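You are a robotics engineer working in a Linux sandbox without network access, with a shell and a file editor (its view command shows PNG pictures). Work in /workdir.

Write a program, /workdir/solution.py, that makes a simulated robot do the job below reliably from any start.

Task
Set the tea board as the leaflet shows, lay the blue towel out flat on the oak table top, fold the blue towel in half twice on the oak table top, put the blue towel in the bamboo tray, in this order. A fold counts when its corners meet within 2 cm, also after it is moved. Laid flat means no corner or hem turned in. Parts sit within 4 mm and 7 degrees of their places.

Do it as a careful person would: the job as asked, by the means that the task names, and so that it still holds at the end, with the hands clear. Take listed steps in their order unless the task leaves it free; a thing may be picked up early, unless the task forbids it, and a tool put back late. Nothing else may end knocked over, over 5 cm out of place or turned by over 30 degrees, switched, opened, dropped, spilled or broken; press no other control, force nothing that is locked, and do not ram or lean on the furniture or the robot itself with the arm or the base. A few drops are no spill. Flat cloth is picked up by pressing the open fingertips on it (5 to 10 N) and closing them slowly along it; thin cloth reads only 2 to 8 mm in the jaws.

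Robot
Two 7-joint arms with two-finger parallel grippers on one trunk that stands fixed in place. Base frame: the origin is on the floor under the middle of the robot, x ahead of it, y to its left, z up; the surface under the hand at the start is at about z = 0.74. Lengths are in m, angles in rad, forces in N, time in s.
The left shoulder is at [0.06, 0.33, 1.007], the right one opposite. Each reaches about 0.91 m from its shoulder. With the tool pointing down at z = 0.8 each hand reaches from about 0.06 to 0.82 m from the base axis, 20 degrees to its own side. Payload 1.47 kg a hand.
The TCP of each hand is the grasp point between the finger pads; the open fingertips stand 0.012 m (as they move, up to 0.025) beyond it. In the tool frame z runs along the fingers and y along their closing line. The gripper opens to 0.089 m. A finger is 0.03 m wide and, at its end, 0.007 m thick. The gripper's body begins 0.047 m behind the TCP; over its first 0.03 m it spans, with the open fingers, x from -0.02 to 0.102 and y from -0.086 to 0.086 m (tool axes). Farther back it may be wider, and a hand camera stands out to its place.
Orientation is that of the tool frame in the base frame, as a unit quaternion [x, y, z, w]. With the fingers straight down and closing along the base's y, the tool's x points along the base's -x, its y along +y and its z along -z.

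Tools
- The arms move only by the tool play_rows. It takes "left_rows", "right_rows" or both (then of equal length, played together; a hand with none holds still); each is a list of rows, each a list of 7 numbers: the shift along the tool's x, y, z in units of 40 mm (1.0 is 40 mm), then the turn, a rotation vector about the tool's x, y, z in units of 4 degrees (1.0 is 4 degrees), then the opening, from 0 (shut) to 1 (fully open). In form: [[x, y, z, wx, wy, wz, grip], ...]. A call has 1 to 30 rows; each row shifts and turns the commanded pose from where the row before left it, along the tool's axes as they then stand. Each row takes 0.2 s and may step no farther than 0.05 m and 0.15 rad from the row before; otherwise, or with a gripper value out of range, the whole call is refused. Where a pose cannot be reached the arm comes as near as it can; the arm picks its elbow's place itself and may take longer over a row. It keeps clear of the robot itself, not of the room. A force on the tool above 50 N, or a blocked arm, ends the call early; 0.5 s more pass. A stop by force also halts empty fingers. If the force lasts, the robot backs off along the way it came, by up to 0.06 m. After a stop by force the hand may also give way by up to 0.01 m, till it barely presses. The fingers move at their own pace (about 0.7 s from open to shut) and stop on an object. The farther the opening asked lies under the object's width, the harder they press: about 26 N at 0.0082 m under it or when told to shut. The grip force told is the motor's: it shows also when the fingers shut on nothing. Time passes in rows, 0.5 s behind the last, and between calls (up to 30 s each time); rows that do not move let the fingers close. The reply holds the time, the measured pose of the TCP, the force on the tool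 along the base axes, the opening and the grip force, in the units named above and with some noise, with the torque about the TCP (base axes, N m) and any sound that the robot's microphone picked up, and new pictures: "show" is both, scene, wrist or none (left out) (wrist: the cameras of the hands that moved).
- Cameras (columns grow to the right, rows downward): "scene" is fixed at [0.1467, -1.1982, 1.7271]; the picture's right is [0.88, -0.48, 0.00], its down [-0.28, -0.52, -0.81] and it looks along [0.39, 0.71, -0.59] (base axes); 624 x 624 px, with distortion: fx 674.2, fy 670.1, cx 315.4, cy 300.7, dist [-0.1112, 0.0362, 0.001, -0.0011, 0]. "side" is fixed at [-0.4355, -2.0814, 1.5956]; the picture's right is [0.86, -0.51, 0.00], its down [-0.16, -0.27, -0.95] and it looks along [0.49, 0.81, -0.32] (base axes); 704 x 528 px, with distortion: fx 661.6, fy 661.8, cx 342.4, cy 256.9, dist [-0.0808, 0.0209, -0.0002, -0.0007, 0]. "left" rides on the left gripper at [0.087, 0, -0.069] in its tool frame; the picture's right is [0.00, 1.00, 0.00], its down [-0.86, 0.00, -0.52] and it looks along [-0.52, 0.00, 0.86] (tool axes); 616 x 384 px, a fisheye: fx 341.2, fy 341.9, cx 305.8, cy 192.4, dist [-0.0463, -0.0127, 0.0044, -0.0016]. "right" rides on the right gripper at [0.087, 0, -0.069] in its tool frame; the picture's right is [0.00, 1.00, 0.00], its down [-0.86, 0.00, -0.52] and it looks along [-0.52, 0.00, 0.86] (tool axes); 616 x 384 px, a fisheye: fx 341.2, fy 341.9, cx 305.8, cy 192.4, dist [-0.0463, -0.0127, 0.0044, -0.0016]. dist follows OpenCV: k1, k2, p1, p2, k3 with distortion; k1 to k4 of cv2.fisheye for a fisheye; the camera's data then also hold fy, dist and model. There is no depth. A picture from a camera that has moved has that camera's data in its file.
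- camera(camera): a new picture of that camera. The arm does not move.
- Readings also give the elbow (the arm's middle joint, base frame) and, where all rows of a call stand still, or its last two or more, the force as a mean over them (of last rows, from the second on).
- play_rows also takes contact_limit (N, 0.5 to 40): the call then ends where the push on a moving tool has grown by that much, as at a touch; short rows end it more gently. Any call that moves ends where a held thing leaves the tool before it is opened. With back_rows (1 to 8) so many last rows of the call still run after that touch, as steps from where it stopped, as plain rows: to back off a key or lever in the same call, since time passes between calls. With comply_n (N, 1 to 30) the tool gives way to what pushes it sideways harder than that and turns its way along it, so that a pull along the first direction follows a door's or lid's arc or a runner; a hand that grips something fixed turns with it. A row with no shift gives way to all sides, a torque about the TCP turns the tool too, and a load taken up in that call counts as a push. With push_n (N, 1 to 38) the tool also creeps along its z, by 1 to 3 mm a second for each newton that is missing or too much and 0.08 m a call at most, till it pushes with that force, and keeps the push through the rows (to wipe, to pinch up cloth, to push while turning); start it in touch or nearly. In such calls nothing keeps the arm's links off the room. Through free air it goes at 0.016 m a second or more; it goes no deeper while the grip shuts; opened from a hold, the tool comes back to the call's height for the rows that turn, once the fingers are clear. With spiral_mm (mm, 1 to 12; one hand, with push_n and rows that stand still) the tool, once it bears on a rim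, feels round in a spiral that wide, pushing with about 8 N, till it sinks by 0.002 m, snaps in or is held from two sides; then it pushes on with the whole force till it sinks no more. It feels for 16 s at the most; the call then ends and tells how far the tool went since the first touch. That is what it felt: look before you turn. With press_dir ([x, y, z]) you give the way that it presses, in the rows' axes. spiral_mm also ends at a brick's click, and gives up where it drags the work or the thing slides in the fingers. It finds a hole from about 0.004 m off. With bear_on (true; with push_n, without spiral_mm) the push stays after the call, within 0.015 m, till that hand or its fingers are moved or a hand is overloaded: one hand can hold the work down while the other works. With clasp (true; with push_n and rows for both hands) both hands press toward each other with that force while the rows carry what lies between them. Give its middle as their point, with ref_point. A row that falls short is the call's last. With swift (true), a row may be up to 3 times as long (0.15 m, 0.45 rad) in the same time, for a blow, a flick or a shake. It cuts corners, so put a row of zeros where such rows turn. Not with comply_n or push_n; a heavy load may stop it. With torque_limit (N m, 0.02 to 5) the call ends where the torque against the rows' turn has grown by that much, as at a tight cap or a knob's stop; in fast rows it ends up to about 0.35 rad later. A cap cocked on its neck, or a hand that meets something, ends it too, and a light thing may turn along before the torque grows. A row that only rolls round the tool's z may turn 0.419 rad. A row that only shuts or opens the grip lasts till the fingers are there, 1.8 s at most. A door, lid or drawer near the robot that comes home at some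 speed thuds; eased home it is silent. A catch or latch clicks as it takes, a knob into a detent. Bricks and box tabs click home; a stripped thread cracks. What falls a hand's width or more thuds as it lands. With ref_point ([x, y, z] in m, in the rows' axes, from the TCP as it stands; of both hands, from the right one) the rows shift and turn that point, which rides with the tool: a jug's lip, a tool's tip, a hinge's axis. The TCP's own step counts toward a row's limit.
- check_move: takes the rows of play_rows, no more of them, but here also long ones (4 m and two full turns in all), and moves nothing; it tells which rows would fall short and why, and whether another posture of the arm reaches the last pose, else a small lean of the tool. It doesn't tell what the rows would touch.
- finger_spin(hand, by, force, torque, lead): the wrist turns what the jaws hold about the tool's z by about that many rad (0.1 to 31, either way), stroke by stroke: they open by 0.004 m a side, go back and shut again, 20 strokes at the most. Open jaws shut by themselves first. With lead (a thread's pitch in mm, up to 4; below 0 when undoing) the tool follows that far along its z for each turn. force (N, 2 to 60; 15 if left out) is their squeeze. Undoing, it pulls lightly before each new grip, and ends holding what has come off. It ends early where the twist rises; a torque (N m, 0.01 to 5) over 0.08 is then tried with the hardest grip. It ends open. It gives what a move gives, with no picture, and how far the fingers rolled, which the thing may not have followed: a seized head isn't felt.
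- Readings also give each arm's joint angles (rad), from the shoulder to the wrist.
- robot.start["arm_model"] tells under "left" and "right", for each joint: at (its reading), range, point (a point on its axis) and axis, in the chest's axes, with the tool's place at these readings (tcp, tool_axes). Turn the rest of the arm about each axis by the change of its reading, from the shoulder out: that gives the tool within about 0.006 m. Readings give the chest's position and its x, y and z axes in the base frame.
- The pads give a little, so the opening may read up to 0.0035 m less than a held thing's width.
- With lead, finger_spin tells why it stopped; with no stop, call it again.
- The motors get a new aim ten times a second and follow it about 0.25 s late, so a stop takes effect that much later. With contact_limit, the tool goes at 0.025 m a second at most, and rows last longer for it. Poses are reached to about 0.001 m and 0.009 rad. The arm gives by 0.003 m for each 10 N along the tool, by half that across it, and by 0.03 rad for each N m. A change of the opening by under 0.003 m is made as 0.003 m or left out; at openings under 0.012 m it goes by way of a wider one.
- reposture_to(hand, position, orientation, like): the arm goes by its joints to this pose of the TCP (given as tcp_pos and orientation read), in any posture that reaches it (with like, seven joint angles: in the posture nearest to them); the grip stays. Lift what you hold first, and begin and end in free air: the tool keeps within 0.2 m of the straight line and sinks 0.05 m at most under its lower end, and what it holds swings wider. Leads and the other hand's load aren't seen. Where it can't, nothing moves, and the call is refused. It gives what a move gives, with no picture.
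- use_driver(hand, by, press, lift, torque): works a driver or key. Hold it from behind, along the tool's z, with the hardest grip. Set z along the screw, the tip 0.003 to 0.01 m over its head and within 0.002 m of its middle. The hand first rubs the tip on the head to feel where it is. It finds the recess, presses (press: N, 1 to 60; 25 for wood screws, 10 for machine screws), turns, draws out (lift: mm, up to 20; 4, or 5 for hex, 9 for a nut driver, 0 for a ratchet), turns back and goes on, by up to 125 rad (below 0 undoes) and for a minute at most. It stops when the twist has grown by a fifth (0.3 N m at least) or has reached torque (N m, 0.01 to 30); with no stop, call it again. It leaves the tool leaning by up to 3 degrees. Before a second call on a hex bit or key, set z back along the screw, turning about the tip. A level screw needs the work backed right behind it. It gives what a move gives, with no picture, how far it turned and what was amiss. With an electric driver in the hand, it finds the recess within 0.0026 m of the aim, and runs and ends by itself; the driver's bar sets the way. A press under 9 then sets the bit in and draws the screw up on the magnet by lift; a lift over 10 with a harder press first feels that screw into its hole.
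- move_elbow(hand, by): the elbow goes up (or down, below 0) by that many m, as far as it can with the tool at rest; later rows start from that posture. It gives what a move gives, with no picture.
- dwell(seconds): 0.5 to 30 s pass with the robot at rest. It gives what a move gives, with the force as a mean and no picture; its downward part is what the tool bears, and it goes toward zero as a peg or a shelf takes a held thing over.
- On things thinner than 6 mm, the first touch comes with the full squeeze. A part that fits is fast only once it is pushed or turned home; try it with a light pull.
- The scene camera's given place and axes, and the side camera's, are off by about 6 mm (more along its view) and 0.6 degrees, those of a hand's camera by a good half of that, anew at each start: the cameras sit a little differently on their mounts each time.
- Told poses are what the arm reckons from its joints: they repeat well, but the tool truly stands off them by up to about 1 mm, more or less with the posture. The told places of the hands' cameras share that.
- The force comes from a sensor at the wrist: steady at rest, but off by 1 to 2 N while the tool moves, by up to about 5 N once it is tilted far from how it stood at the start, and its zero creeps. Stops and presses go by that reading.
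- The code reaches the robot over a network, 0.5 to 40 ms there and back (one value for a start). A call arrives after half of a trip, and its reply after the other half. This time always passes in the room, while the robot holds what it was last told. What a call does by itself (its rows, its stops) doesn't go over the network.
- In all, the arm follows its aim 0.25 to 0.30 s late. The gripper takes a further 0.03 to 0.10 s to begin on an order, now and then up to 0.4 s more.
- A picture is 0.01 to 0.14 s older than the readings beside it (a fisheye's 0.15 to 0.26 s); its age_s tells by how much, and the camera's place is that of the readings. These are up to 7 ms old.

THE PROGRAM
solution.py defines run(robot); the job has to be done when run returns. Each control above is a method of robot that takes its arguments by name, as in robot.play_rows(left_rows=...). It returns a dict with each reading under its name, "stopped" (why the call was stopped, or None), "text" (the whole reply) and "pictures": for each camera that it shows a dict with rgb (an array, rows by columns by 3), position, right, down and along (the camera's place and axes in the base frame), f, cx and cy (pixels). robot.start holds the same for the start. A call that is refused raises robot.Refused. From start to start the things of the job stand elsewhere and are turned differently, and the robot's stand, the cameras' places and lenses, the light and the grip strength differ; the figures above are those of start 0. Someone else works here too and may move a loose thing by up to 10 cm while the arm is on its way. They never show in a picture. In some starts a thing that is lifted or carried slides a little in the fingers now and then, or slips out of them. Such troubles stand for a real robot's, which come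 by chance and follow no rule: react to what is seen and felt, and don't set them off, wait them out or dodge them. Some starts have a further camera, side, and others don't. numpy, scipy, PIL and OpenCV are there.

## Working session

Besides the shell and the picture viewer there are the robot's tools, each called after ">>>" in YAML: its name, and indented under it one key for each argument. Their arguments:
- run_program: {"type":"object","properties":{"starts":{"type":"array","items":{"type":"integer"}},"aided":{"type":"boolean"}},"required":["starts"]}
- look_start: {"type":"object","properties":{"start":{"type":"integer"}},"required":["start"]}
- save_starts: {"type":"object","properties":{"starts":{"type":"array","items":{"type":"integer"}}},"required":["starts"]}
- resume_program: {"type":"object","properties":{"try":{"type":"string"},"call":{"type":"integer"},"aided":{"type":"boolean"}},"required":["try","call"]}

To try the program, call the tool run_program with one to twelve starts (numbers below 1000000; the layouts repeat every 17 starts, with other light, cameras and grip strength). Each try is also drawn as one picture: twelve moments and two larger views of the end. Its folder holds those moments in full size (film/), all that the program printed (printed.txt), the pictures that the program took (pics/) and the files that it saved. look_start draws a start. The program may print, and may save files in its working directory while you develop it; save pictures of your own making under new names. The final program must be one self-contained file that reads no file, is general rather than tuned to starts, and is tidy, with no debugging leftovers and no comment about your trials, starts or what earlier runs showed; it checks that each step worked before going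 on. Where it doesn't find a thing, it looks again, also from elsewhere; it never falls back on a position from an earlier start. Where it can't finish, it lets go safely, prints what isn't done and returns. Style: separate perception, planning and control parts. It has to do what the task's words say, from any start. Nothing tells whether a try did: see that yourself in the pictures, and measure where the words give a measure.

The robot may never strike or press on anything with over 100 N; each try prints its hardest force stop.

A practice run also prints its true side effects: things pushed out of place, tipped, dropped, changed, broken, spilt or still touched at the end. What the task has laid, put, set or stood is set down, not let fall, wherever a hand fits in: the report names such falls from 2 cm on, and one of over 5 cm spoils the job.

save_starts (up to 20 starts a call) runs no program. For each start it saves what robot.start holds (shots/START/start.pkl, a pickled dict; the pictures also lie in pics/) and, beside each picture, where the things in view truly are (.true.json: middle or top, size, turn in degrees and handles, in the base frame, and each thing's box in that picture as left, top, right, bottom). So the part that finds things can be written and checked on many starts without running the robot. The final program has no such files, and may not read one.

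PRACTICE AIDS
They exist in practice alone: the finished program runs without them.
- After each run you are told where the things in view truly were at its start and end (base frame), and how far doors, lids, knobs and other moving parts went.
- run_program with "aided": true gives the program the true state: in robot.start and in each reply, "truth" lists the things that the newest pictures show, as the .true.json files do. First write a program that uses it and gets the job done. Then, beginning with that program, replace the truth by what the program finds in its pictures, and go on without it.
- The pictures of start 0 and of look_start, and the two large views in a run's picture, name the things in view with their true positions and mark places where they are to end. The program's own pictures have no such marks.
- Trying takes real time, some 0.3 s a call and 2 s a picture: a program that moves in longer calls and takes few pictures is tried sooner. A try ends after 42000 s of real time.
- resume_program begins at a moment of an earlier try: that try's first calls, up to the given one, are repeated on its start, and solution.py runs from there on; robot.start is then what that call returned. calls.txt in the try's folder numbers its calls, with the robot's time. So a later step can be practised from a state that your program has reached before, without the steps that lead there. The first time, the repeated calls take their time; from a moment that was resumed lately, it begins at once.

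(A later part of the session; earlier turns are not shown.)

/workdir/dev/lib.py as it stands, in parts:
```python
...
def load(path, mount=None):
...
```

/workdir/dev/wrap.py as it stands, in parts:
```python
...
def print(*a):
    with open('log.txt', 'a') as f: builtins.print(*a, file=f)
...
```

```bash
cd /workdir && cat parts/26_cloth_sight.py parts/50_control.py parts/60_station.py
```

```text
# ---------------------------------------------------------------- perception: the towel

SIDE = 0.295
CHECK = SIDE / 6            # from one stripe to the next


@dataclass
class Corner:
    """Where two straight stretches of the outline meet; sides are their ways from there."""
    index: int
    point: np.ndarray
    sides: np.ndarray
    missing: float          # how far the cloth stays short of the point
    chance: float           # that it is one of the towel's own four


@dataclass
class Frame:
    """The four straight edges of a spread or folded towel. Corners go counterclockwise; gaps tell
    how far the cloth stays short of each, and ragged how far the outline strays from the edges."""
    corners: np.ndarray
    gaps: np.ndarray
    ragged: float

    @property
    def sides(self):
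        return np.linalg.norm(np.roll(self.corners, -1, 0) - self.corners, axis=1)

    def facing(self, way):
        """The edge that faces a way best; an edge has the number of its first corner."""
        edges = np.roll(self.corners, -1, 0) - self.corners
        return int(np.argmax(edges @ left_of(heading(way)) / self.sides))

    def between(self, edge, share):
        """The ends of a line from an edge to the opposite one, at a share of that edge's length."""
        a, b, c, d = np.roll(self.corners, -edge, 0)
        return a + share * (b - a), d + share * (c - d)


class Cloth:
    """The towel as one picture shows it, mapped onto the plane of the table."""

    STEP = 0.0015
    PACE = 0.002            # between the points of the outline

    def __init__(self, view, z, near):
        self.view, self.low = view, np.asarray(near[:2]) - 0.36
        self.grid = plane_grid(self.low, self.low + 0.72, self.STEP)
        self.tones, self.seen = view.sample(at(self.grid, z + 0.002))
        blue = ndimage.binary_opening(self.seen & (self.tones[..., 2] < -0.6), np.ones((2, 2)))
        pale = self.seen & (self.tones[..., 2] < -0.25) & (ndimage.distance_transform_edt(~blue) * self.STEP < 0.012)
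        self.mask = ndimage.binary_fill_holes(biggest_patch(ndimage.binary_opening(pale, np.ones((3, 3)))))
        self.area = self.mask.sum() * self.STEP ** 2
        self.found = self.area > 0.003
        self.whole = self.found and bool(self.seen[ndimage.binary_dilation(self.mask, np.ones((5, 5)))].all())
        self.middle = self.grid[self.mask].mean(0) if self.found else np.asarray(near[:2])
        if self.found:
            self.red = self.tones[..., 0] + self.tones[..., 1]
            inside = ndimage.distance_transform_edt(self.mask) * self.STEP > 0.0095
            self.slopes = [ndimage.gaussian_filter(self.red, 1.0, order=order) * inside for order in ((1, 0), (0, 1))]
            self.outline = self._outline()
            self.along = self._chords(-7, 7)
            self.inward = turned(self.along, math.pi / 2)
            self.hem, self.level = self._look_inward()
            self.corners = self._corners()
            self.frame = self._frame()

    def at(self, image, points):
        cells = (np.asarray(points) - self.low) / self.STEP
        return ndimage.map_coordinates(image, np.moveaxis(cells, -1, 0), order=1, mode="nearest")

    def stretch(self, first, last):
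        """The indices of the outline from first to last, counterclockwise."""
        return np.arange(first, first + (last - first) % len(self.outline) + 1) % len(self.outline)

    def bends(self, reach):
        """How far the outline turns to the left at each point, judged over reach points to either side."""
        before, after = self._chords(-reach, 0), self._chords(0, reach)
        return wrap(np.arctan2(after[:, 1], after[:, 0]) - np.arctan2(before[:, 1], before[:, 0]))

    def _chords(self, first, last):
        chords = np.roll(self.outline, -last, 0) - np.roll(self.outline, -first, 0)
        return chords / np.maximum(np.linalg.norm(chords, axis=1, keepdims=True), 1e-9)

    def _outline(self):
        """Evenly spaced points round the cloth, counterclockwise."""
        line = max(cv2.findContours(self.mask.astype(np.uint8), cv2.RETR_EXTERNAL, cv2.CHAIN_APPROX_NONE)[0], key=len)
        line = ndimage.gaussian_filter1d(self.low + line[:, 0, ::-1] * self.STEP, 1.0, axis=0, mode="wrap")
        line = np.vstack([line, line[:1]])
        run = np.append(0, np.cumsum(np.linalg.norm(np.diff(line, axis=0), axis=1)))
        marks = np.arange(0, run[-1], self.PACE)
        return np.stack([np.interp(marks, run, line[:, k]) for k in (0, 1)], -1)

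    def _look_inward(self):
        """How much each point of the outline looks like a hem, and how level the cloth lies there.

        The stripes meet a hem squarely and keep a check's width from it; at a fold they don't.
        Level cloth is of a deeper blue than sloping cloth.
        """
        points = self.outline[:, None] + np.linspace(0.011, 0.034, 9)[:, None] * self.inward[:, None]
        across = sum(self.at(slope, points) * self.inward[:, k:k + 1] for k, slope in enumerate(self.slopes))
        crossings = ndimage.uniform_filter1d((across ** 2).mean(1), 21, mode="wrap")
        depth = ndimage.minimum_filter(ndimage.uniform_filter(self.tones[..., 1] + self.tones[..., 2], 3), 5)
        deepest = np.percentile(depth[self.mask], 10)
        level = np.clip(1 - (self.at(depth, points) - deepest) / 0.35, 0, 1).mean(1)
        return 1 / (1 + (crossings / 0.002) ** 2), ndimage.uniform_filter1d(level, 15, mode="wrap")

    def _corners(self):
        bends, count, corners = self.bends(16), len(self.outline), []
        for i in np.flatnonzero((bends == ndimage.maximum_filter1d(bends, 25, mode="wrap")) & (bends > 0.95)):
            arms = [self.outline[(i + sign * np.arange(6, 23)) % count] for sign in (1, -1)]
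            sides = np.array([unit(arm[-5:].mean(0) - arm[:5].mean(0)) for arm in arms])
            angle = math.atan2(sides[1] @ left_of(sides[0]), sides[0] @ sides[1])
            if 0.4 < angle < 2.2:
                first, second = arms[0].mean(0), arms[1].mean(0)
                point = first + sides[0] * np.linalg.solve(sides.T, second - first)[0]
                missing = np.linalg.norm(self.outline - point, axis=1).min()
                corners.append(Corner(int(i), point, sides, missing, self._chance(point, sides, angle, missing)))
        return corners

    def _chance(self, point, sides, angle, missing):
        """The towel's own corners are square and sharp, stick far out, and are plain blue up to
        the first stripe."""
        patch = point + plane_grid((0, 0), (0.057, 0.057), 0.002) @ sides
        red = self.at(self.red, patch)
        stripe = max(line[21:28].max() - line[6:17].max() for line in (red[:, 5:17].mean(1), red[5:17].mean(0)))
        pattern = np.hypot(*(self.at(slope, patch[5:16, 5:16]) for slope in self.slopes)).mean()
        out = norm(point - self.middle) / np.linalg.norm(self.outline - self.middle, axis=1).max()
        odds = (2.3 * stripe - 1.3 * math.log(pattern + 0.005) - 190 * missing - 2.1 * abs(angle - math.pi / 2)
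                + 3.9 * out - 6.8)
        return 1 / (1 + math.exp(-odds))

    def _frame(self):
        """None, unless the cloth is roughly a rectangle."""
        box = cv2.boxPoints(cv2.minAreaRect((self.outline * 1000).astype(np.float32))).astype(float) / 1000
        box = box if (box[2] - box[1]) @ left_of(box[1] - box[0]) > 0 else box[::-1]
        if self.area < 0.8 * norm(box[1] - box[0]) * norm(box[2] - box[1]):
            return None
        normals, offsets = [], []
        for a, b in zip(box, np.roll(box, -1, 0)):
            inward = left_of(unit(b - a))
            on_edge = (abs((self.outline - (a + b) / 2) @ unit(b - a)) < 0.38 * norm(b - a)) & (self.inward @ inward > 0.6)
            if on_edge.sum() < 10:
                return None
            line = cv2.fitLine(self.outline[on_edge].astype(np.float32), cv2.DIST_L1, 0, 1e-4, 1e-3).ravel().astype(float)
            normals.append(left_of(line[:2]) * np.sign(left_of(line[:2]) @ inward))
            offsets.append(normals[-1] @ line[2:])
        corners = np.array([np.linalg.solve([normals[i - 1], normals[i]], [offsets[i - 1], offsets[i]]) for i in range(4)])
        gaps = np.linalg.norm(self.outline[:, None] - corners, axis=-1).min(0)
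        return Frame(corners, gaps, float(abs((self.outline @ np.transpose(normals) - offsets).min(1)).max()))

    def halfway(self, first, last):
        """The middle of the cloth itself between points on opposite hems. It lies at the edge
        of the middle stripe, on the side of the hem that has a stripe of its own."""
        way, middle = unit(last - first), (first + last) / 2
        band = np.linspace(-0.018, 0.018, 19)[:, None] * left_of(way)
        shifts = np.arange(-0.02, 0.0201, 0.0005)
        teeth = shifts[:, None] + CHECK * np.arange(-1, 2)
        stripes = np.median(self.at(self.red, middle + teeth[..., None, None] * way + band), -1).sum(1)
        stripe = shifts[np.argmax(ndimage.gaussian_filter1d(stripes, 5.0, mode="nearest"))]
        blueness = self.tones[..., 0] - self.tones[..., 2]
        rim = np.arange(0.0, 0.0101, 0.001)[:, None, None] * way
        pale = [np.median(self.at(blueness, end + inward * rim + band), -1).max() for end, inward in ((first, 1), (last, -1))]
        return middle + (stripe + 0.003 * np.sign(pale[1] - pale[0])) * way

    def is_open(self, ragged=0.017):
        """Whether it lies in one layer, but for creases and curled corners."""
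        return bool(self.whole and self.frame and self.area > 0.925 * SIDE ** 2 and self.frame.sides.min() > SIDE - 0.026
                    and self.frame.ragged < ragged)

    def is_flat(self, leeway=0.0075):
        return (self.is_open() and self.area > 0.97 * SIDE ** 2 and self.frame.sides.min() > SIDE - 1.5 * leeway
                and max(self.frame.ragged, self.frame.gaps.max()) < leeway)

    def misfit(self, length, width):
        """How far it is from a rectangle of that size. A layer that is out of line adds to the size."""
        if not (self.whole and self.frame):
            return math.inf
        sides = self.frame.sides
        return max(self.frame.ragged / 2, min(abs(sides - np.roll([length, width] * 2, shift)).max() for shift in (0, 1)))

    def moved(self, view, place, radius, z):
        """How far the outline round a place lies from where a closer view shows it."""
        near = np.linalg.norm(self.outline - place, axis=1) < radius
        offsets = np.arange(-0.02, 0.0201, 0.001)
        tones, seen = view.sample(at(self.outline[near, None] + offsets[:, None] * self.inward[near, None], z + 0.002))
        wrong = np.sum(((tones[..., 2] < -0.25) != (offsets > 0)) & seen, 1)[seen.mean(1) > 0.7] * 0.001
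        return float(np.percentile(wrong, 65)) if len(wrong) else 0.0

# ---------------------------------------------------------------- control

class Arms:
    """Turns poses into rows, and keeps the newest readings."""

    ROW_TIME = 0.2
    ROW_TURN = 0.145

    def __init__(self, robot):
        self.robot = robot
        self.reading = robot.start
        self.yaw = {"left": 0.0, "right": 0.0}
        self.grip = {hand: min(1.0, self.opening(hand) / MAX_OPENING) for hand in self.yaw}

    def pose(self, hand):
        axes = Rotation.from_quat(self.reading[hand + "_orientation"]).as_matrix()
        return Pose.from_axes(self.reading[hand + "_tcp_pos"], axes, self.yaw[hand])

    def opening(self, hand):
        return self.reading[hand + "_opening"]

    def force(self, hand):
        return np.array(self.reading[hand + "_force"])

    def move(self, paths, speed=0.22, openings=None, rest=0, **options):
        """Takes the hands through their waypoints together; True if nothing stopped them."""
        tracks = {hand: [self.pose(hand)] for hand in paths}
        for goals in zip(*paths.values()):
            legs = [(tracks[hand][-1], goal) for hand, goal in zip(paths, goals)]
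            count = max(self._rows_needed(a, b, speed) for a, b in legs)
            for hand, (a, b) in zip(paths, legs):
                tracks[hand] += [a.toward(b, (i + 1) / count) for i in range(count)]
        for hand, width in (openings or {}).items():
            self.grip[hand] = float(np.clip(width / MAX_OPENING, 0, 1))
        tracks = {hand: track + track[-1:] * rest for hand, track in tracks.items()}
        grips = {hand: [self.grip[hand]] * (len(track) - 1) for hand, track in tracks.items()}
        return self.play(tracks, grips, **options)

    def go(self, hand, *waypoints, opening=None, **options):
        openings = None if opening is None else {hand: opening}
        return self.move({hand: waypoints}, openings=openings, **options)

    def jaws(self, openings, rows=1, before=0, after=0, shifts=None, **options):
        """Changes the openings evenly over some rows, while the hands rest or move by their shifts."""
        tracks, grips = {}, {}
        for hand, width in openings.items():
            first, last = self.grip[hand], float(np.clip(width / MAX_OPENING, 0, 1))
            shares = np.clip(np.arange(-before, rows + after + 1) / rows, 0, 1)
            grips[hand] = [float(np.clip(first + share * (last - first), 0, 1)) for share in shares[1:]]
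            tracks[hand] = [self.pose(hand).shifted(share * (shifts[hand] if shifts else 0.0)) for share in shares]
            self.grip[hand] = last
        return self.play(tracks, grips, **options)

    def play(self, tracks, grips, **options):
        """Plays tracks of poses. Where an arm falls short, it tries again with its elbow raised."""
        done, total, setbacks = 0, len(next(iter(grips.values()))), 0
        while done < total:
            end = min(done + 30, total)
            rows = {hand + "_rows": [self._row(a, b, grip) for a, b, grip in
                                     zip(track[done:end], track[done + 1:], grips[hand][done:])]
                    for hand, track in tracks.items()}
            unhindered = self._call(self.robot.play_rows, **rows, **options)
            reached = {hand: self._follow(hand, track, done, end) for hand, track in tracks.items()}
            if not unhindered:
                return False
            short = [hand for hand in tracks if hand + " hand out of reach" in self.reading["text"]]
            if short:
                setbacks += 1
                if setbacks > 2:
                    return False
                for hand in short:
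                    self.raise_elbow(hand, 0.0)
                end = min(min(reached.values()), total - 1)
                if not self._rejoin({hand: track[end] for hand, track in tracks.items()}):
                    return False
            done = end
        return True

    def raise_elbow(self, hand, leeway=0.13):
        """Turning the hand makes the elbow drift sideways and down; this brings it back."""
        if abs(self.elbow_outward(hand)) > leeway:
            self._call(self.robot.move_elbow, hand=hand, by=0.25)

    def elbow_outward(self, hand):
        """How far the elbow is beside the line from the shoulder to the wrist, away from the trunk."""
        pose = self.pose(hand)
        wrist = pose.p - 0.247 * pose.axes[:, 2] - SHOULDER[hand]
        elbow = np.array(self.reading[hand + "_elbow"]) - SHOULDER[hand]
        return math.copysign(1, SHOULDER[hand][1]) * elbow[:2] @ left_of(unit(wrist[:2]))

    def wound_up(self, hand):
        return max(abs(angle) for angle in self.reading[hand + "_joint angles"][0:5:2]) > 2.2

    def reposture(self, hand, pose, swing=0.0):
        """Goes to a pose in free air by the joints, into an easy posture."""
        arrived = self._call(self.robot.reposture_to, hand=hand, position=pose.p.tolist(),
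                             orientation=Rotation.from_matrix(pose.axes).as_quat().tolist(), like=easy_posture(hand, pose, swing))
        if arrived:
            self.yaw[hand] = pose.yaw
        return arrived

    def _call(self, control, **arguments):
        """True if a call ran to its end. One that is refused may have been broken off, so the readings are renewed."""
        try:
            self.reading = control(**arguments)
        except self.robot.Refused:
            self.reading = self.robot.dwell(seconds=0.5)
            return False
        return not self.reading["stopped"]

    def _follow(self, hand, track, first, last):
        """The index of the pose that the hand has come to; it also tells the yaw's whole turns."""
        here = self.pose(hand)
        index = min(range(last, first - 1, -1),
                    key=lambda i: norm(track[i].p - here.p) + 0.1 * abs(wrap(track[i].yaw - here.yaw)))
        self.yaw[hand] = track[index].yaw
        return index

    def _rejoin(self, poses):
        rows = {}
        for hand, goal in poses.items():
            steps = [self.pose(hand).toward(goal, t) for t in np.linspace(0, 1, 5)]
            rows[hand + "_rows"] = [self._row(a, b, self.grip[hand]) for a, b in zip(steps, steps[1:])]
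        return self._call(self.robot.play_rows, **rows) and "out of reach" not in self.reading["text"]

    def _rows_needed(self, a, b, speed):
        turn = abs(b.yaw - a.yaw) + norm(b.lean - a.lean)
        return max(1, math.ceil(norm(b.p - a.p) / (speed * self.ROW_TIME) - 0.02), math.ceil(turn / self.ROW_TURN))

    @staticmethod
    def _row(a, b, grip):
        shift = a.axes.T @ (b.p - a.p) / 0.04
        turn = Rotation.from_matrix(a.axes.T @ b.axes).as_rotvec() / math.radians(4)
        return [float(v) for v in (*shift, *turn, grip)]


# ---------------------------------------------------------------- the robot at its table

class Unfinished(Exception):
    """A step that could not be done."""


class Station:
    """The arms, their cameras and what is known of the table."""

    TRAVEL = 0.2            # height over the table at which an empty hand is above everything

    def __init__(self, robot):
        self.robot = robot
        self.arms = Arms(robot)
        self.mounts = {"left": np.zeros(6), "right": np.zeros(6)}
        self.z = 0.74
        self.table = TableMap()

    def view(self, hand):
        picture = self.robot.camera(camera=hand)["pictures"][hand]
        return View(picture, self.arms.pose(hand), self.arms.opening(hand), self.mounts[hand])

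    def travel(self, poses, openings=None, rest=0, ceiling=None):
        """Moves empty hands to poses, by way of a height that clears the things on the table."""
        level = self.z + (ceiling or self.TRAVEL)
        for hand in filter(self.arms.wound_up, poses):
            self.unwind(hand)
        for _ in range(2):
            starts = {hand: self.arms.pose(hand) for hand in poses}
            far = any(norm((pose.p - starts[hand].p)[:2]) > 0.02 or abs(pose.yaw - starts[hand].yaw) > 0.2
                      for hand, pose in poses.items())
            stops = [stop for stop in (starts, poses) if far and min(pose.p[2] for pose in stop.values()) < level - 0.005]
            ways = {hand: [stop[hand].at_height(max(level, stop[hand].p[2])) for stop in stops] + [pose]
                    for hand, pose in poses.items()}
            ways = {hand: [within_reach(hand, pose) for pose in way] for hand, way in ways.items()}
            if self.arms.move(ways, speed=0.24, openings=openings, rest=rest):
                for hand in poses:
                    self.arms.raise_elbow(hand)
                return True
            for hand in poses:
                self.unwind(hand)
        return False

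    def unwind(self, hand):
        """Draws an empty hand back into free air and gives its arm an easy posture there."""
        here, home = self.arms.pose(hand), self.home(hand)
        level, out = max(here.p[2], self.z + self.TRAVEL), (here.p - SHOULDER[hand])[:2]
        if not self.arms.go(hand, within_reach(hand, here.at_height(level))) and norm(out) < 0.36:
            roomier = Pose(at(SHOULDER[hand][:2] + 0.36 * unit(out), self.arms.pose(hand).p[2] + 0.02), home.yaw)
            if self.arms.go(hand, roomier, speed=0.025, contact_limit=4):
                self.arms.go(hand, roomier.at_height(level))
        self.arms.go(hand, replace(self.arms.pose(hand), p=(here.p + home.p) / 2).at_height(home.p[2]))
        self.arms.reposture(hand, home)

    def swing_elbow_out(self, hand):
        """Close to its shoulder, a hand only gets down to the table with the elbow away from the trunk."""
        here = self.arms.pose(hand)
        if norm((here.p - SHOULDER[hand])[:2]) < NEAREST and self.arms.elbow_outward(hand) < 0.02:
            high = here.at_height(self.z + self.TRAVEL)
            if self.arms.go(hand, high) and self.arms.reposture(hand, high, swing=0.45):
                self.arms.go(hand, here, rest=2)

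    def home(self, hand, aside=0.0):
        place = np.array([0.36, SHOULDER[hand][1] + math.copysign(aside, SHOULDER[hand][1]), self.z + 0.3])
        return Pose(place, allowed_yaw(hand, place, self.arms.pose(hand).yaw))

    def look_from(self, hand, pose, opening=None, ceiling=None):
        self.travel({hand: pose}, None if opening is None else {hand: opening}, rest=2, ceiling=ceiling)
        return self.view(hand)
```

```bash
cd /workdir && cat dev/wrap.py dev/exp28.py dev/exp30.py; cat build.sh; ls runs | tail -20
```

```text
import os, time, json, pickle, glob as _glob, traceback, builtins
T0 = time.time()
START = int(os.getcwd().split('start')[-1].split('_')[0]) if 'start' in os.getcwd() else -1
np.set_printoptions(suppress=True, precision=4, linewidth=200)
def print(*a):
    with open('log.txt', 'a') as f: builtins.print(*a, file=f)
class Spy:
    def __init__(s, robot):
        s.r = robot; s.start = robot.start; s.Refused = robot.Refused; s.n = 0; s.last = robot.start; s.truth = robot.start.get('truth'); s.station = None; s.cloth = False
    def __getattr__(s, name):
        def call(**kw):
            s.n += 1
            try: r = getattr(s.r, name)(**kw)
            except s.Refused as e:
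                print('REFUSED', s.n, name, e); raise
            if r.get('truth'): s.truth = r['truth']
            who = [f.name for f in traceback.extract_stack()[:-1] if f.name not in ('call', 'play', 'move', 'go', '<module>', 'run', '<listcomp>')][-3:]
            if name == 'camera' and kw['camera'] in ('scene', 'side'):
                pass
            elif name == 'camera':
                f = sorted(_glob.glob('pics/*.png'))[-1]
                h = kw['camera']
                json.dump({'opening': s.last.get(h + '_opening'), 'tcp': s.last.get(h + '_tcp_pos'), 'quat': s.last.get(h + '_orientation'), 'truth': r.get('truth'), 'who': who, 'call': s.n,
                           'mount': list(s.station.mounts[h]) if s.station and h in s.station.mounts else None, 'z': s.station.z if s.station else 0.74}, open(f[:-4] + '.meta', 'w'))
                with open('trace.txt', 'a') as o: o.write('%d camera %s %s\n' % (s.n, f, '/'.join(who)))
            elif 'time' in r:
                s.last = r
                line = '%d t=%.1f real=%.0f %s %s' % (s.n, r['time'], time.time() - T0, '/'.join(who), (r['stopped'] or '')[:110])
                for h in ('left', 'right'):
                    if h + '_rows' in kw or kw.get('hand') == h:
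                        line += ' | %s %s F%s op%.4f M%s ff%.0f q %s' % (h[0], r[h + '_tcp_pos'], r[h + '_force'], r[h + '_opening'], r[h + '_moment'], r[h + '_finger_force'], ' '.join('%.1f' % q for q in r[h + '_joint angles']))
                extra = [l for l in r['text'].split('\n') if not l.startswith(('left_', 'right_', 'chest', 'time', 'left joints', 'right joints', 'stopped'))]
                if extra and name != 'move_elbow': line += ' !! ' + ' '.join(extra)[:200]
                t = s.towel()
                if t and s.cloth: line += '\n        towel %s open %.2f top %.3f' % (t['own_corners'], t['lies_open'], t['top_z'])
                with open('trace.txt', 'a') as o: o.write(line + '\n')
            return r
        return call
    def towel(s):
        for t in s.truth or []:
            if 'towel' in t['name']: return t
def tea_errors(truth):
    get = lambda n: [t for t in truth if t['name'] == n]
    if not get('tea board'): return 'no board'
    b = get('tea board')[0]; B = Board(at(b['centre'][:2], 0.74), math.radians(b['yaw'])); out = []
    for n in ('clay teapot', 'tea infuser', 'teapot lid'):
        for t in get(n): out.append('%s %.1f z%.3f t%s' % (n[-3:], 1000 * norm(np.array(t['centre'][:2]) - B.point(POT_SEAT)[:2]), t['foot_top_z'][0], t['tilt']) + (' yaw%d' % np.degrees(wrap(math.radians(t['yaw'] - b['yaw']))) if 'clay' in n else ''))
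    for t in get('tea cup'): out.append('cup %.1f z%.3f t%s' % (1000 * min(norm(np.array(t['centre'][:2]) - B.point(s)[:2]) for s in CUP_SEATS), t['foot_top_z'][0], t['tilt']))
    return ' | '.join(out)
def save_state(towel, spy):
    st, tea = towel.station, towel.tea
    os.makedirs('state', exist_ok=True)
    pickle.dump({'mounts': st.mounts, 'top': st.table.top, 'seen': st.table.seen, 'oak': st.table.oak, 'other': st.table.other, 'fold': towel.fold, 'open_side': towel.open_side, 'yaw': dict(st.arms.yaw), 'grip': dict(st.arms.grip), 'board': (tea.board.middle, tea.board.yaw),
                 'placed': [(t.kind.name, t.foot, t.spout) for t in tea.placed], 'tray': towel.tray and (towel.tray.middle, towel.tray.yaw), 'place': towel.place,
                 'last': {k: v for k, v in spy.last.items() if k not in ('pictures', 'truth')}}, open('state/%d.pkl' % spy.n, 'wb'))
def load_state(path, spy):
    d = pickle.load(open(path, 'rb')); spy.start = spy.last = {**d['last'], **{k: v for k, v in spy.start.items() if k != 'stopped'}}
    st = Station(spy); spy.station = st; tea = TeaSet(st)
    st.mounts = d['mounts']; st.table.top, st.table.seen = d['top'], d['seen']; st.arms.yaw, st.arms.grip = d['yaw'], d['grip']
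    tea.board = Board(*d['board']); tea.placed = [Thing({k.name: k for k in (POT, INFUSER, LID, CUP)}[n], f, 1.0, s) for n, f, s in d['placed']]
    towel = Towel(st, tea); towel.tray = d['tray'] and Tray(*d['tray']); towel.place = d['place']
    st.table.oak, st.table.other = d.get('oak', d['top'] * 1.0), d.get('other', (d['seen'] & ~d['top']) * 1.0); towel.fold = d.get('fold', 0.0); towel.open_side = d.get('open_side', 0.0)
    return st, tea, towel
def towel_text(spy):
    t = spy.towel()
    if not t: return 'no truth'
    C = np.array(t['own_corners']); d = lambda i, j: 1000 * norm(C[i] - C[j])
    return 'open %.2f top %.3f  d01 %.0f d12 %.0f d23 %.0f d30 %.0f d02 %.0f d13 %.0f %s' % (t['lies_open'], t['top_z'], d(0, 1), d(1, 2), d(2, 3), d(3, 0), d(0, 2), d(1, 3), C.round(3).tolist())
def snap(st, hand, tag):
    st.view(hand); print('   SNAP', tag, sorted(_glob.glob('pics/*.png'))[-1], st.arms.opening(hand), towel_text(st.robot))
def watch(towel, spy):
    look, take, H = towel.look, towel.take, towel.hands
    def looked(*a):
        look(*a); c = towel.cloth; save_state(towel, spy); F = c.frame
        print('LOOK call %d t %.0f real %.0f area %.2f whole %d open %d flat %d %s |' % (spy.n, spy.last['time'], time.time() - T0, c.area / SIDE ** 2, c.whole, c.is_open(), c.is_flat(),
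              'sides %s gaps %s rag %.0f' % (np.round(F.sides * 1000).astype(int), np.round(F.gaps * 1000).astype(int), F.ragged * 1000) if F else ''), towel_text(spy))
    def taken(grasp):
        text = {h: (k.point.round(3).tolist(), round(math.degrees(k.way)), round(float(grasp.yaws[h]), 2)) for h, k in grasp.holds.items()}
        ok = take(grasp)
        print('  TAKE', ok, 'turn %.2f merit %.3f' % (grasp.turn, grasp.merit), text)
        return ok
    def logged(obj, name, text):
        f = getattr(obj, name)
        def g(*a, **kw):
            r = f(*a, **kw); print('   ', name, r, text(*a)); return r
        setattr(obj, name, g)
    towel.look, towel.take = looked, taken
    ops = lambda *a: '%s call %d' % ({h: towel.arms.opening(h) for h in H.hands}, spy.n)
    logged(H, 'smooth', lambda g: '%s %s' % ({h: (k.point.round(3).tolist(), round(math.degrees(k.way))) for h, k in g.holds.items()}, towel_text(spy)))
    logged(H, 'hang', lambda lay, *a: 'lay %s way %d merit %.3f lean %.2f %s' % (lay.middle.round(3), math.degrees(lay.way), lay.merit, getattr(lay, 'first_lean', 0), towel_text(spy)))
    logged(H, 'lay_down', lambda *a: towel_text(spy))
    logged(H, 'draw', lambda *a: towel_text(spy))
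    logged(H, 'smooth_hem', lambda g: '%s %s' % ({h: (k.point.round(3).tolist(), round(math.degrees(k.way))) for h, k in g.holds.items()}, towel_text(spy)))
    for name in ('pinch', 'scoop'): logged(H, name, ops)
    logged(towel, 'still_there', lambda *a: '')
    logged(towel, 'come_to_scoop', lambda h, f: str(f))
    logged(H, 'turn_over', lambda *a: towel_text(spy))
def worst(spy, pairs=False):
    t = spy.towel()
    if not t: return -1
    C = np.array(t['own_corners']); D = 1000 * np.linalg.norm(C[:, None] - C, axis=-1)
    return round(min(max(D[0, 1], D[2, 3]), max(D[1, 2], D[0, 3])) if pairs else D.max(), 1)
def close_up(towel, point, tag, distance=0.14, tilt=-0.35, out=None):
    """dev: the right (or left) camera looks at a point from the side that out names"""
    st = towel.station; best = None
    for hand in SHOULDER:
        for turn in (0, 0.4, -0.4, 0.8, -0.8):
            for k in (-1, 0, 1):
                yaw = wrap(out + math.pi + turn) + 2 * math.pi * k
                pose = looking_at(at(point, towel.z + 0.005), distance, yaw, tilt)
                if allowed_yaw(hand, pose.p, yaw) == yaw and 0.3 < arm_stretch(hand, pose) < 0.62 and hand_room(pose, MAX_OPENING, towel.around.clutter) > 0.008:
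                    cost = abs(turn) + 0.3 * (hand == 'left') + 0.02 * abs(yaw - st.arms.pose(hand).yaw)
                    if best is None or cost < best[0]: best = (cost, hand, pose)
    if best is None: return print('   no close-up', tag)
    _, hand, pose = best
    st.travel({hand: pose, OTHER[hand]: st.home(OTHER[hand], 0.22)}, {hand: MAX_OPENING}, rest=2, ceiling=0.15); snap(st, hand, tag)
BUDGET = 5400
VARIANTS = [(0.048, 0.0), (0.036, 0.0), (0.058, 0.012)]
def run(robot):
    spy = Spy(robot); st = Station(spy); spy.station = st
    tea = TeaSet(st); mock = 'mock' in os.getcwd()
    try:
        if mock: MOCK_TEA(tea)
        else: tea.run()
        print('RESULT', tea_errors(spy.truth), 'real', time.time() - T0)
        spy.cloth = True
        towel = Towel(st, tea); watch(towel, spy); H = towel.hands; S = {'n': 0}
        look, lay_anew = towel.look, towel.lay_anew
        def limited(*a):
            if time.time() - T0 > BUDGET + 900 * (towel.stage in ('1', '2', '3')): raise Unfinished('time')
            return look(*a)
        towel.look = limited
        def anew(*a):
            S['n'] += 1; print('LAY', S['n'], 'v'); return lay_anew(*a)
        towel.lay_anew = anew
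        H.seen = lambda tag: print('    ' + tag, {h: towel.arms.opening(h) for h in H.hands}, towel_text(spy))
        def after(name, tag):
            f = getattr(H, name)
            def g(*a, **kw):
                r = f(*a, **kw)
                if towel.stage in ('1', '2', '3'): [snap(st, h, towel.stage + tag) for h in H.hands]
                return r
            setattr(H, name, g)
        towel.stage = ''
        for name in ('pinch', 'hang', 'lay_down', 'scoop', 'turn_over', 'draw'): after(name, name)
        def step(name, stage, tag, size):
            f = getattr(towel, name)
            def g():
                if stage == '1':
                    S['k'] = S.get('k', START) + 1; Flip.INSET, Flip.SWAY = VARIANTS[S['k'] % 3]
                    print('SPREAD call', spy.n, towel_text(spy)); print('VARIANT', S['k'] % 3)
                    m = towel.cloth.middle
                    st.look_from('right', looking_at(at(m, st.z), 0.42, angle_of(m - SHOULDER['right'][:2]) - math.pi, -0.1), ceiling=0.15); print('   SNAP 0oblique', sorted(_glob.glob('pics/*.png'))[-1])
                towel.stage = stage; ok = f(); towel.stage = ''
                print(tag, ok, worst(spy, stage == '1'), 'call', spy.n, 'misfit %.1f' % (1000 * towel.cloth.misfit(size, SIDE / 2)), towel_text(spy))
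                t = spy.towel()
                if stage != '1' and t and towel.cloth.area < 0.4 * SIDE ** 2:
                    C = np.median(np.array(t['own_corners'])[:, :2], 0); out = angle_of(C - towel.cloth.middle)
                    close_up(towel, C, stage + 'corner', 0.13, -0.45, out)
                    close_up(towel, C, stage + 'cornerA', 0.13, -0.5, out + 0.6)
                    close_up(towel, C, stage + 'cornerB', 0.13, -0.5, out - 0.6)
                    close_up(towel, C, stage + 'cornertop', 0.16, 0.5, out)
                    st.travel({'left': st.home('left', 0.22)})
                    st.look_from('right', looking_at(at(towel.cloth.middle, st.z), 0.26, angle_of(towel.cloth.middle - SHOULDER['right'][:2]) - math.pi, 0.7)); print('   SNAP', stage + 'near', sorted(_glob.glob('pics/*.png'))[-1])
                if stage == '1' and t and ok:
                    C = np.array(t['own_corners'])[:, :2]; C = C[np.argsort(-np.linalg.norm(C - towel.tray.middle, axis=1))[:2]].mean(0)
                    e = towel.cloth.frame.corners; i = np.argmin(np.linalg.norm(e - C, axis=1))
                    close_up(towel, C, '1corner', 0.13, -0.5, angle_of(unit(e[i] - e[i - 1]) + unit(e[i] - e[(i + 1) % 4])))
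                return ok or (stage == '2' and 0 < worst(spy) < 30)
            setattr(towel, name, g)
        step('fold_once', '1', 'FOLD1', SIDE); step('fold_again', '2', 'FOLD2', SIDE / 2); step('stow', '3', 'STOWED', SIDE / 2)
        while True:
            towel.run(); print('DONE real', time.time() - T0)
            if mock or time.time() - T0 > BUDGET - 1200: break
            towel.loosen()
    except Exception as e:
        print(traceback.format_exc() if not isinstance(e, Unfinished) else ''); print('FAILED', repr(e))
    print('real', time.time() - T0)
RUN = int(os.getcwd().split('/')[-1].split('_')[0]) if os.getcwd().split('/')[-1][:3].isdigit() else 0
def corners(spy): return np.array(spy.towel()['own_corners'])
def stroke(towel, spy, point, by, push, tag, opening=0.0):
    st, H, A, z = towel.station, towel.hands, towel.arms, towel.z
    hand = 'left'; floor = z + TRAY_FLOOR * (towel.tray.beyond(point) < 0)
    yaw = A.pose(hand).yaw; yaw += wrap(angle_of(by) + math.pi / 2 * (opening == 0) - yaw, math.pi)
    pose = Hold(point, 0.0, opening).pose(yaw, floor)
    st.travel({hand: pose.shifted(0.035 * UP)}, {hand: opening}, rest=1, ceiling=0.09); H.hands = [hand]
    A.go(hand, pose.shifted(0.006 * UP), speed=0.025, contact_limit=5)
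    A.jaws({hand: opening}, rows=max(2, round(norm(by) / 0.004)), before=3, after=1, push_n=push, shifts={hand: at(by, 0.0)})
    print('  FEEL', A.force(hand), H.tips(hand)[2] - floor); snap(st, hand, tag + 'down')
    H.lift_off(); snap(st, hand, tag); print('STROKED', tag, by, worst(spy))
def trial(towel, spy, v):
    st, H, A, z = towel.station, towel.hands, towel.arms, towel.z
    towel.look(0.006); cloth = towel.cloth; hand = 'left'
    g, lay = plan_stowing(cloth, hand, math.pi / 2, towel.around, H.yaws()); lay.middle = lay.middle + 0.008 * heading(lay.way)
    H.approach(g); H.pinch(g); snap(st, hand, 'pinched')
    H.draw(lay, g.turn); H.let_go(); snap(st, hand, 'released'); print('STOWED', worst(spy))
    back = -heading(lay.way)
    for k in range(v['strokes']):
        C = corners(spy)[:, :2]; short = (C[[1, 2]].mean(0) - C[[0, 3]].mean(0)) @ back; print('SHORT', short)
        stroke(towel, spy, lay.middle + v['along'] * back, back * max(0.004, short + 0.003), v['push'], 's%d' % k, v['opening'])
    C = np.median(corners(spy)[:, :2], 0)
    close_up(towel, C, 'corner', 0.13, -0.45, angle_of(C - towel.tray.middle))
BASE = dict(strokes=2, along=0.012, push=4, opening=0.0)
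VARIANTS = {41: dict()}
SOURCE = '/workdir/runs/039_start1931/state/273.pkl'
def run(robot):
    spy = Spy(robot)
    st, tea, towel = load_state(SOURCE, spy)
    spy.cloth = True; watch(towel, spy)
    try:
        v = {**BASE, **VARIANTS.get(RUN, {})}; print('VARIANT', v)
        trial(towel, spy, v)
    except Exception as e:
        print(traceback.format_exc()); builtins.print('FAILED', repr(e))
    print('real', time.time() - T0)
#!/bin/bash
# usage: build.sh dev/expN.py
cd /workdir && cat parts/*.py dev/wrap.py "$@" > solution.py && python3 -c "import ast;ast.parse(open('solution.py').read())" && wc -l solution.py
038_start1725
038_start1744
038_start1762
038_start1781
038_start1799
038_start1817
039_start1836
039_start1855
039_start1874
039_start1893
039_start1912
039_start1931
039_start1950
039_start1969
039_start1988
039_start1990
039_start2009
039_start2028
040_start1931
041_start1931
```

```bash
cd /workdir && cat dev/tr.py; python3 - <<'E'
import json,glob
f=sorted(glob.glob('runs/041_start1931/pics/*.meta'))[-1]
d=json.load(open(f))
for t in d['truth']:
    if 'towel' in t['name'] or 'tray' in t['name']: print(t)
E
cut -c1-260 runs/041_start1931/log.txt | head -40; grep -n "FOLD2\|STOWED\|draw\|pinch\|pressed\|3pinch\|3draw" runs/039_start1931/log.txt | tail -12 | cut -c1-260
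```

```text
import sys, re, numpy as np
run, a, b = sys.argv[1], int(sys.argv[2]), int(sys.argv[3])
L = open(f'/workdir/runs/{run}/trace.txt').read().split('\n'); last = None
for l, nx in zip(L, L[1:]):
    if not l[:1].isdigit() or not a <= int(l.split()[0]) <= b or ' camera ' in l or 'travel' in l: continue
    w = l.split(); s = '%s %-9s' % (w[0], w[3].split('/')[-1])
    for h, p, F, op in re.findall(r'\| (\w) (\[.*?\]) F(\[.*?\]) op([\d.]+)', l):
        s += ' %s(%d %d %d) F%.0f op%.1f' % (h, *(np.array(eval(p)) * 1000 - [0, 0, 740]), eval(F)[2], float(op) * 1000)
    if nx.startswith('   '):
        C = np.array(eval(nx[nx.index('[['):nx.index(']]') + 2])) * 1000 - [0, 0, 740]
        t = ' '.join('(%d %d %d)' % tuple(np.round(c)) for c in C) + ' top%d' % round(float(nx.split()[-1]) * 1000 - 740)
        if t == last and 'stopped' not in l and '!!' not in l and 'jaws' not in l: continue
        s += ' | ' + t; last = t
    if 'stopped' in l: s += ' STOP ' + l[l.index('stopped'):][8:60]
    if '!!' in l: s += ' ' + l[l.index('!!'):][:140]
    print(s)
{'name': 'blue towel', 'centre': [0.381, 0.349, 0.749], 'corners': [[0.31, 0.422, 0.749], [0.312, 0.276, 0.748], [0.461, 0.28, 0.746], [0.455, 0.424, 0.755]], 'top_z': 0.763, 'own_corners': [[0.312, 0.283, 0.759], [0.313, 0.278, 0.746], [0.312, 0.276, 0.748], [0.315, 0.281, 0.759]], 'lies_open': 0.26}
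{'name': 'cloth tray', 'top': [0.38, 0.36, 0.745], 'size': [0.195, 0.195], 'yaw': -90.0}
{'name': 'bamboo tray', 'centre': [0.38, 0.36, 0.751], 'size': [0.205, 0.205, 0.022], 'yaw': -90.0, 'tilt': 0, 'foot_top_z': [0.74, 0.762]}
VARIANT {'strokes': 2, 'along': 0.012, 'push': 4, 'opening': 0.0}
LOOK call 2 t 506 real 7 area 0.25 whole 1 open 0 flat 0 sides [151 144 146 148] gaps [4 4 1 0] rag 4 | open 0.26 top 0.757  d01 12 d12 4 d23 12 d30 5 d02 10 d13 14 [[0.327, -0.011, 0.752], [0.326, -0.006, 0.741], [0.326, -0.01, 0.742], [0.331, -0.014, 0.752]]
    pinch True {'left': 0.0123} call 7
   SNAP pinched pics/324_left.png 0.0123 open 0.21 top 0.768  d01 12 d12 3 d23 12 d30 6 d02 10 d13 15 [[0.325, -0.004, 0.752], [0.324, 0.0, 0.741], [0.324, -0.003, 0.742], [0.328, -0.009, 0.752]]
    draw True open 0.24 top 0.776  d01 14 d12 3 d23 12 d30 4 d02 14 d13 13 [[0.309, 0.298, 0.759], [0.31, 0.292, 0.746], [0.309, 0.29, 0.748], [0.312, 0.295, 0.759]]
   SNAP released pics/328_left.png 0.05 open 0.26 top 0.763  d01 14 d12 3 d23 12 d30 4 d02 13 d13 13 [[0.309, 0.297, 0.759], [0.311, 0.292, 0.746], [0.309, 0.29, 0.748], [0.312, 0.295, 0.759]]
STOWED 14.1
SHORT 0.004996534451262093
  FEEL [0.  1.  2.6] 0.0027002499897504917
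   SNAP s0down pics/332_left.png 0.0 open 0.25 top 0.763  d01 14 d12 3 d23 12 d30 4 d02 13 d13 13 [[0.31, 0.29, 0.759], [0.312, 0.285, 0.746], [0.311, 0.283, 0.748], [0.314, 0.288, 0.759]]
   SNAP s0 pics/335_left.png 0.0 open 0.25 top 0.763  d01 14 d12 3 d23 12 d30 4 d02 14 d13 13 [[0.311, 0.291, 0.759], [0.312, 0.285, 0.746], [0.311, 0.283, 0.748], [0.314, 0.288, 0.759]]
STROKED s0 [ 0.0001 -0.008 ] 14.4
SHORT 0.005493170094008626
  FEEL [-0.2  1.1  3. ] 0.0026002499977499927
   SNAP s1down pics/339_left.png 0.0 open 0.26 top 0.763  d01 14 d12 3 d23 12 d30 4 d02 13 d13 13 [[0.312, 0.283, 0.759], [0.314, 0.278, 0.746], [0.312, 0.276, 0.748], [0.315, 0.281, 0.759]]
   SNAP s1 pics/341_left.png 0.0 open 0.26 top 0.763  d01 14 d12 3 d23 12 d30 4 d02 13 d13 13 [[0.312, 0.283, 0.759], [0.313, 0.278, 0.746], [0.312, 0.276, 0.748], [0.315, 0.281, 0.759]]
STROKED s1 [ 0.0001 -0.0085] 14.0
   SNAP corner pics/344_right.png 0.0889 open 0.26 top 0.763  d01 14 d12 3 d23 12 d30 4 d02 13 d13 13 [[0.312, 0.283, 0.759], [0.313, 0.278, 0.746], [0.312, 0.276, 0.748], [0.315, 0.281, 0.759]]
real 353.571750164032
198:    pressed {'right': 0.0024} open 0.45 top 0.780  d01 274 d12 9 d23 260 d30 12 d02 269 d13 265 [[0.333, -0.009, 0.741], [0.328, 0.263, 0.773], [0.327, 0.257, 0.78], [0.339, -0.001, 0.748]]
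199:    pinch True {'right': 0.0024} call 414
209:    pressed {'right': 0.0073, 'left': 0.0063} open 0.51 top 0.773  d01 228 d12 203 d23 239 d30 182 d02 57 d13 371 [[0.403, -0.152, 0.741], [0.35, 0.069, 0.76], [0.443, -0.111, 0.743], [0.295, -0.298, 0.747]]
210:    pinch True {'right': 0.0073, 'left': 0.0063} call 432
220:    pressed {'right': 0.008, 'left': 0.0084} open 0.83 top 0.765  d01 247 d12 268 d23 268 d30 170 d02 276 d13 380 [[0.61, -0.052, 0.741], [0.679, 0.185, 0.752], [0.415, 0.142, 0.765], [0.456, -0.123, 0.755]]
221:    pinch True {'right': 0.008, 'left': 0.0084} call 456
235:    pressed {'right': 0.0024, 'left': 0.0024} open 0.88 top 0.762  d01 295 d12 257 d23 292 d30 254 d02 389 d13 389 [[0.512, -0.152, 0.741], [0.556, 0.14, 0.751], [0.302, 0.175, 0.742], [0.261, -0.114, 0.748]]
236:    pinch True {'right': 0.0024, 'left': 0.0024} call 484
237:   SNAP 1pinch pics/538_right.png 0.0024 open 0.88 top 0.762  d01 295 d12 257 d23 292 d30 254 d02 389 d13 389 [[0.512, -0.152, 0.741], [0.556, 0.14, 0.751], [0.302, 0.175, 0.742], [0.261, -0.114, 0.748]]
238:   SNAP 1pinch pics/539_left.png 0.0024 open 0.88 top 0.762  d01 295 d12 257 d23 292 d30 254 d02 389 d13 389 [[0.512, -0.152, 0.741], [0.556, 0.14, 0.751], [0.302, 0.175, 0.742], [0.261, -0.114, 0.748]]
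251:    pressed {'right': 0.0024} open 0.43 top 0.775  d01 264 d12 3 d23 265 d30 6 d02 262 d13 267 [[0.339, -0.002, 0.741], [0.328, 0.26, 0.774], [0.33, 0.258, 0.773], [0.341, -0.005, 0.746]]
252:    pinch True {'right': 0.0024} call 502
```

```bash
cd /workdir && python3 dev/tr.py 039_start1931 257 300 | cut -c1-200; echo; python3 dev/tr.py 041_start1931 1 14 | cut -c1-200; grep -n "FOLD2\|STOWED" runs/039_start*/log.txt | cut -c1-250
```

```text
264 _call     l(372 299 57) F1 op59.8 | (328 275 28) (328 -6 2) (327 -9 3) (327 276 29) top35
265 _call     l(371 255 63) F-0 op59.8 | (329 268 35) (328 -6 2) (327 -9 3) (329 269 37) top42
266 _call     l(371 279 49) F1 op2.8 | (330 269 32) (328 -6 2) (327 -9 3) (331 270 34) top38
268 _call     l(374 -20 43) F-2 op2.8 | (332 -7 30) (328 -6 1) (329 -10 1) (332 -10 30) top30
270 _call     l(374 -21 43) F-1 op29.7 | (327 -11 12) (326 -6 1) (326 -10 2) (331 -14 12) top17
289 _call     l(398 119 26) F-0 op49.7 | (328 -10 12) (326 -6 1) (326 -10 2) (331 -14 12) top17
290 _call     l(401 100 27) F15 op12.3 | (325 -3 11) (325 2 1) (324 -2 2) (329 -7 12) top30
291 _call     l(400 101 28) F3 op12.3 | (323 -5 11) (323 1 1) (322 -3 2) (326 -9 12) top30
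293 _call     l(378 408 38) F0 op11.9 | (299 302 18) (309 283 6) (308 281 7) (303 297 19) top38
295 _call     l(378 408 38) F0 op50.0 | (300 301 18) (309 283 6) (308 281 7) (303 297 19) top25

4 _call     l(399 120 50) F-0 op48.6 | (327 -11 12) (326 -6 1) (326 -10 2) (331 -14 12) top17
5 _call     l(400 120 27) F-0 op48.6 | (328 -10 12) (326 -6 1) (326 -10 2) (331 -14 12) top17
6 _call     l(403 101 27) F14 op12.3 | (326 -3 12) (326 1 1) (325 -3 2) (329 -8 13) top29
7 _call     l(401 100 27) F3 op12.3 | (325 -4 12) (324 0 1) (324 -3 2) (328 -9 12) top28
9 _call     l(379 417 38) F-0 op11.9 | (309 298 19) (310 292 6) (309 290 8) (312 295 19) top36
10 _call     l(379 417 38) F-0 op50.0 | (309 297 19) (311 292 6) (309 290 8) (312 295 19) top23
runs/039_start1836/log.txt:85:FOLD2 False 33.1 call 198 misfit 13.2 open 0.27 top 0.769  d01 33 d12 25 d23 24 d30 32 d02 13 d13 3 [[0.408, -0.094, 0.745], [0.439, -0.105, 0.741], [0.414, -0.105, 0.742], [0.438, -0.105, 0.744]]
runs/039_start1836/log.txt:189:FOLD2 True 22.7 call 379 misfit 3.2 open 0.27 top 0.761  d01 23 d12 5 d23 17 d30 7 d02 20 d13 18 [[0.419, -0.116, 0.761], [0.423, -0.106, 0.741], [0.419, -0.109, 0.742], [0.424, -0.114, 0.757]]
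runs/039_start1836/log.txt:204:STOWED True 26.6 call 405 misfit 10.1 open 0.27 top 0.767  d01 27 d12 5 d23 21 d30 26 d02 26 d13 21 [[0.404, 0.19, 0.762], [0.418, 0.173, 0.747], [0.415, 0.17, 0.749], [0.425, 0.175, 0.767]]
runs/039_start1855/log.txt:145:FOLD2 True 10.2 call 323 misfit 4.5 open 0.27 top 0.763  d01 10 d12 4 d23 6 d30 3 d02 7 d13 9 [[0.27, -0.061, 0.749], [0.275, -0.057, 0.741], [0.272, -0.06, 0.742], [0.271, -0.063, 0.747]]
runs/039_start1855/log.txt:167:STOWED False 25.6 call 361 misfit 25.5 open 0.24 top 0.779  d01 26 d12 17 d23 9 d30 4 d02 12 d13 22 [[0.25, 0.253, 0.753], [0.271, 0.239, 0.749], [0.26, 0.251, 0.746], [0.253, 0.251, 0.751]]
runs/039_start1893/log.txt:107:FOLD2 False 260.8 call 244 misfit 130.7 open 0.45 top 0.773  d01 255 d12 6 d23 258 d30 4 d02 261 d13 252 [[0.33, 0.249, 0.771], [0.327, -0.004, 0.741], [0.325, -0.01, 0.741], [0.327, 0.246, 0.772]]
runs/039_start1893/log.txt:194:FOLD2 True 33.6 call 388 misfit 5.5 open 0.26 top 0.766  d01 16 d12 8 d23 26 d30 34 d02 16 d13 26 [[0.324, -0.022, 0.744], [0.324, -0.006, 0.746], [0.33, -0.008, 0.741], [0.345, -0.002, 0.761]]
runs/039_start1893/log.txt:209:STOWED True 35.9 call 412 misfit 5.6 open 0.26 top 0.770  d01 15 d12 6 d23 27 d30 36 d02 16 d13 27 [[0.304, 0.289, 0.75], [0.305, 0.304, 0.749], [0.31, 0.303, 0.746], [0.325, 0.314, 0.765]]
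runs/039_start1912/log.txt:153:FOLD2 False 272.1 call 319 misfit 144.0 open 0.46 top 0.782  d01 13 d12 265 d23 12 d30 266 d02 272 d13 259 [[0.319, 0.16, 0.78], [0.318, 0.154, 0.769], [0.324, -0.11, 0.747], [0.316, -0.103, 0.741]]
runs/039_start1931/log.txt:118:FOLD2 True 14.5 call 273 misfit 3.2 open 0.26 top 0.757  d01 12 d12 4 d23 12 d30 5 d02 10 d13 14 [[0.327, -0.011, 0.752], [0.326, -0.006, 0.741], [0.326, -0.01, 0.742], [0.331, -0.014, 0.752]]
runs/039_start1931/log.txt:133:STOWED True 24.2 call 298 misfit 6.5 open 0.26 top 0.765  d01 23 d12 2 d23 21 d30 5 d02 24 d13 20 [[0.3, 0.301, 0.758], [0.309, 0.283, 0.746], [0.308, 0.281, 0.747], [0.303, 0.297, 0.759]]
runs/039_start1950/log.txt:98:FOLD2 True 14.4 call 225 misfit 9.6 open 0.25 top 0.764  d01 5 d12 13 d23 11 d30 14 d02 14 d13 12 [[0.331, -0.013, 0.741], [0.326, -0.012, 0.743], [0.326, -0.022, 0.751], [0.328, -0.012, 0.755]]
runs/039_start1950/log.txt:113:STOWED True 23.7 call 249 misfit 8.1 open 0.26 top 0.772  d01 5 d12 10 d23 20 d30 24 d02 14 d13 21 [[0.318, 0.272, 0.746], [0.313, 0.272, 0.748], [0.311, 0.268, 0.757], [0.309, 0.288, 0.761]]
runs/039_start1950/log.txt:206:FOLD2 True 21.3 call 410 misfit 2.4 open 0.26 top 0.774  d01 20 d12 10 d23 14 d30 16 d02 10 d13 21 [[0.325, -0.005, 0.754], [0.342, -0.014, 0.759], [0.334, -0.01, 0.755], [0.331, -0.011, 0.741]]
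runs/039_start1950/log.txt:221:STOWED True 24.4 call 435 misfit 7.2 open 0.27 top 0.780  d01 18 d12 20 d23 24 d30 16 d02 20 d13 23 [[0.306, 0.28, 0.76], [0.323, 0.285, 0.763], [0.311, 0.298, 0.754], [0.311, 0.275, 0.746]]
runs/039_start1969/log.txt:91:FOLD2 False 279.2 call 213 misfit 135.3 open 0.46 top 0.779  d01 270 d12 7 d23 279 d30 14 d02 274 d13 275 [[0.33, 0.262, 0.774], [0.33, -0.006, 0.741], [0.324, -0.01, 0.741], [0.342, 0.266, 0.779]]
runs/039_start1969/log.txt:203:FOLD2 True 13.6 call 412 misfit 4.7 open 0.26 top 0.767  d01 11 d12 5 d23 14 d30 9 d02 12 d13 13 [[0.33, -0.012, 0.751], [0.329, -0.016, 0.741], [0.325, -0.018, 0.742], [0.334, -0.02, 0.752]]
runs/039_start1969/log.txt:218:STOWED False 38.5 call 437 misfit 12.8 open 0.28 top 0.770  d01 38 d12 6 d23 19 d30 28 d02 39 d13 17 [[0.307, 0.3, 0.753], [0.317, 0.264, 0.758], [0.313, 0.263, 0.762], [0.323, 0.279, 0.762]]
runs/039_start1988/log.txt:104:FOLD2 False 32.4 call 229 misfit 17.4 open 0.26 top 0.772  d01 3 d12 13 d23 31 d30 32 d02 15 d13 32 [[0.372, -0.061, 0.744], [0.373, -0.059, 0.742], [0.379, -0.048, 0.742], [0.403, -0.064, 0.753]]
runs/039_start2009/log.txt:150:FOLD2 True 35.0 call 329 misfit 6.5 open 0.26 top 0.765  d01 18 d12 32 d23 26 d30 29 d02 35 d13 30 [[0.296, 0.074, 0.747], [0.294, 0.092, 0.746], [0.326, 0.091, 0.741], [0.316, 0.086, 0.765]]
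runs/039_start2009/log.txt:165:STOWED True 31.1 call 357 misfit 7.8 open 0.26 top 0.773  d01 13 d12 31 d23 29 d30 28 d02 29 d13 29 [[0.27, 0.37, 0.759], [0.264, 0.38, 0.754], [0.294, 0.379, 0.746], [0.285, 0.39, 0.771]]
runs/039_start2028/log.txt:105:FOLD2 False 31.1 call 240 misfit 19.2 open 0.27 top 0.773  d01 31 d12 11 d23 22 d30 10 d02 21 d13 31 [[0.314, 0.025, 0.76], [0.298, 0.047, 0.745], [0.301, 0.041, 0.754], [0.306, 0.02, 0.757]]
```

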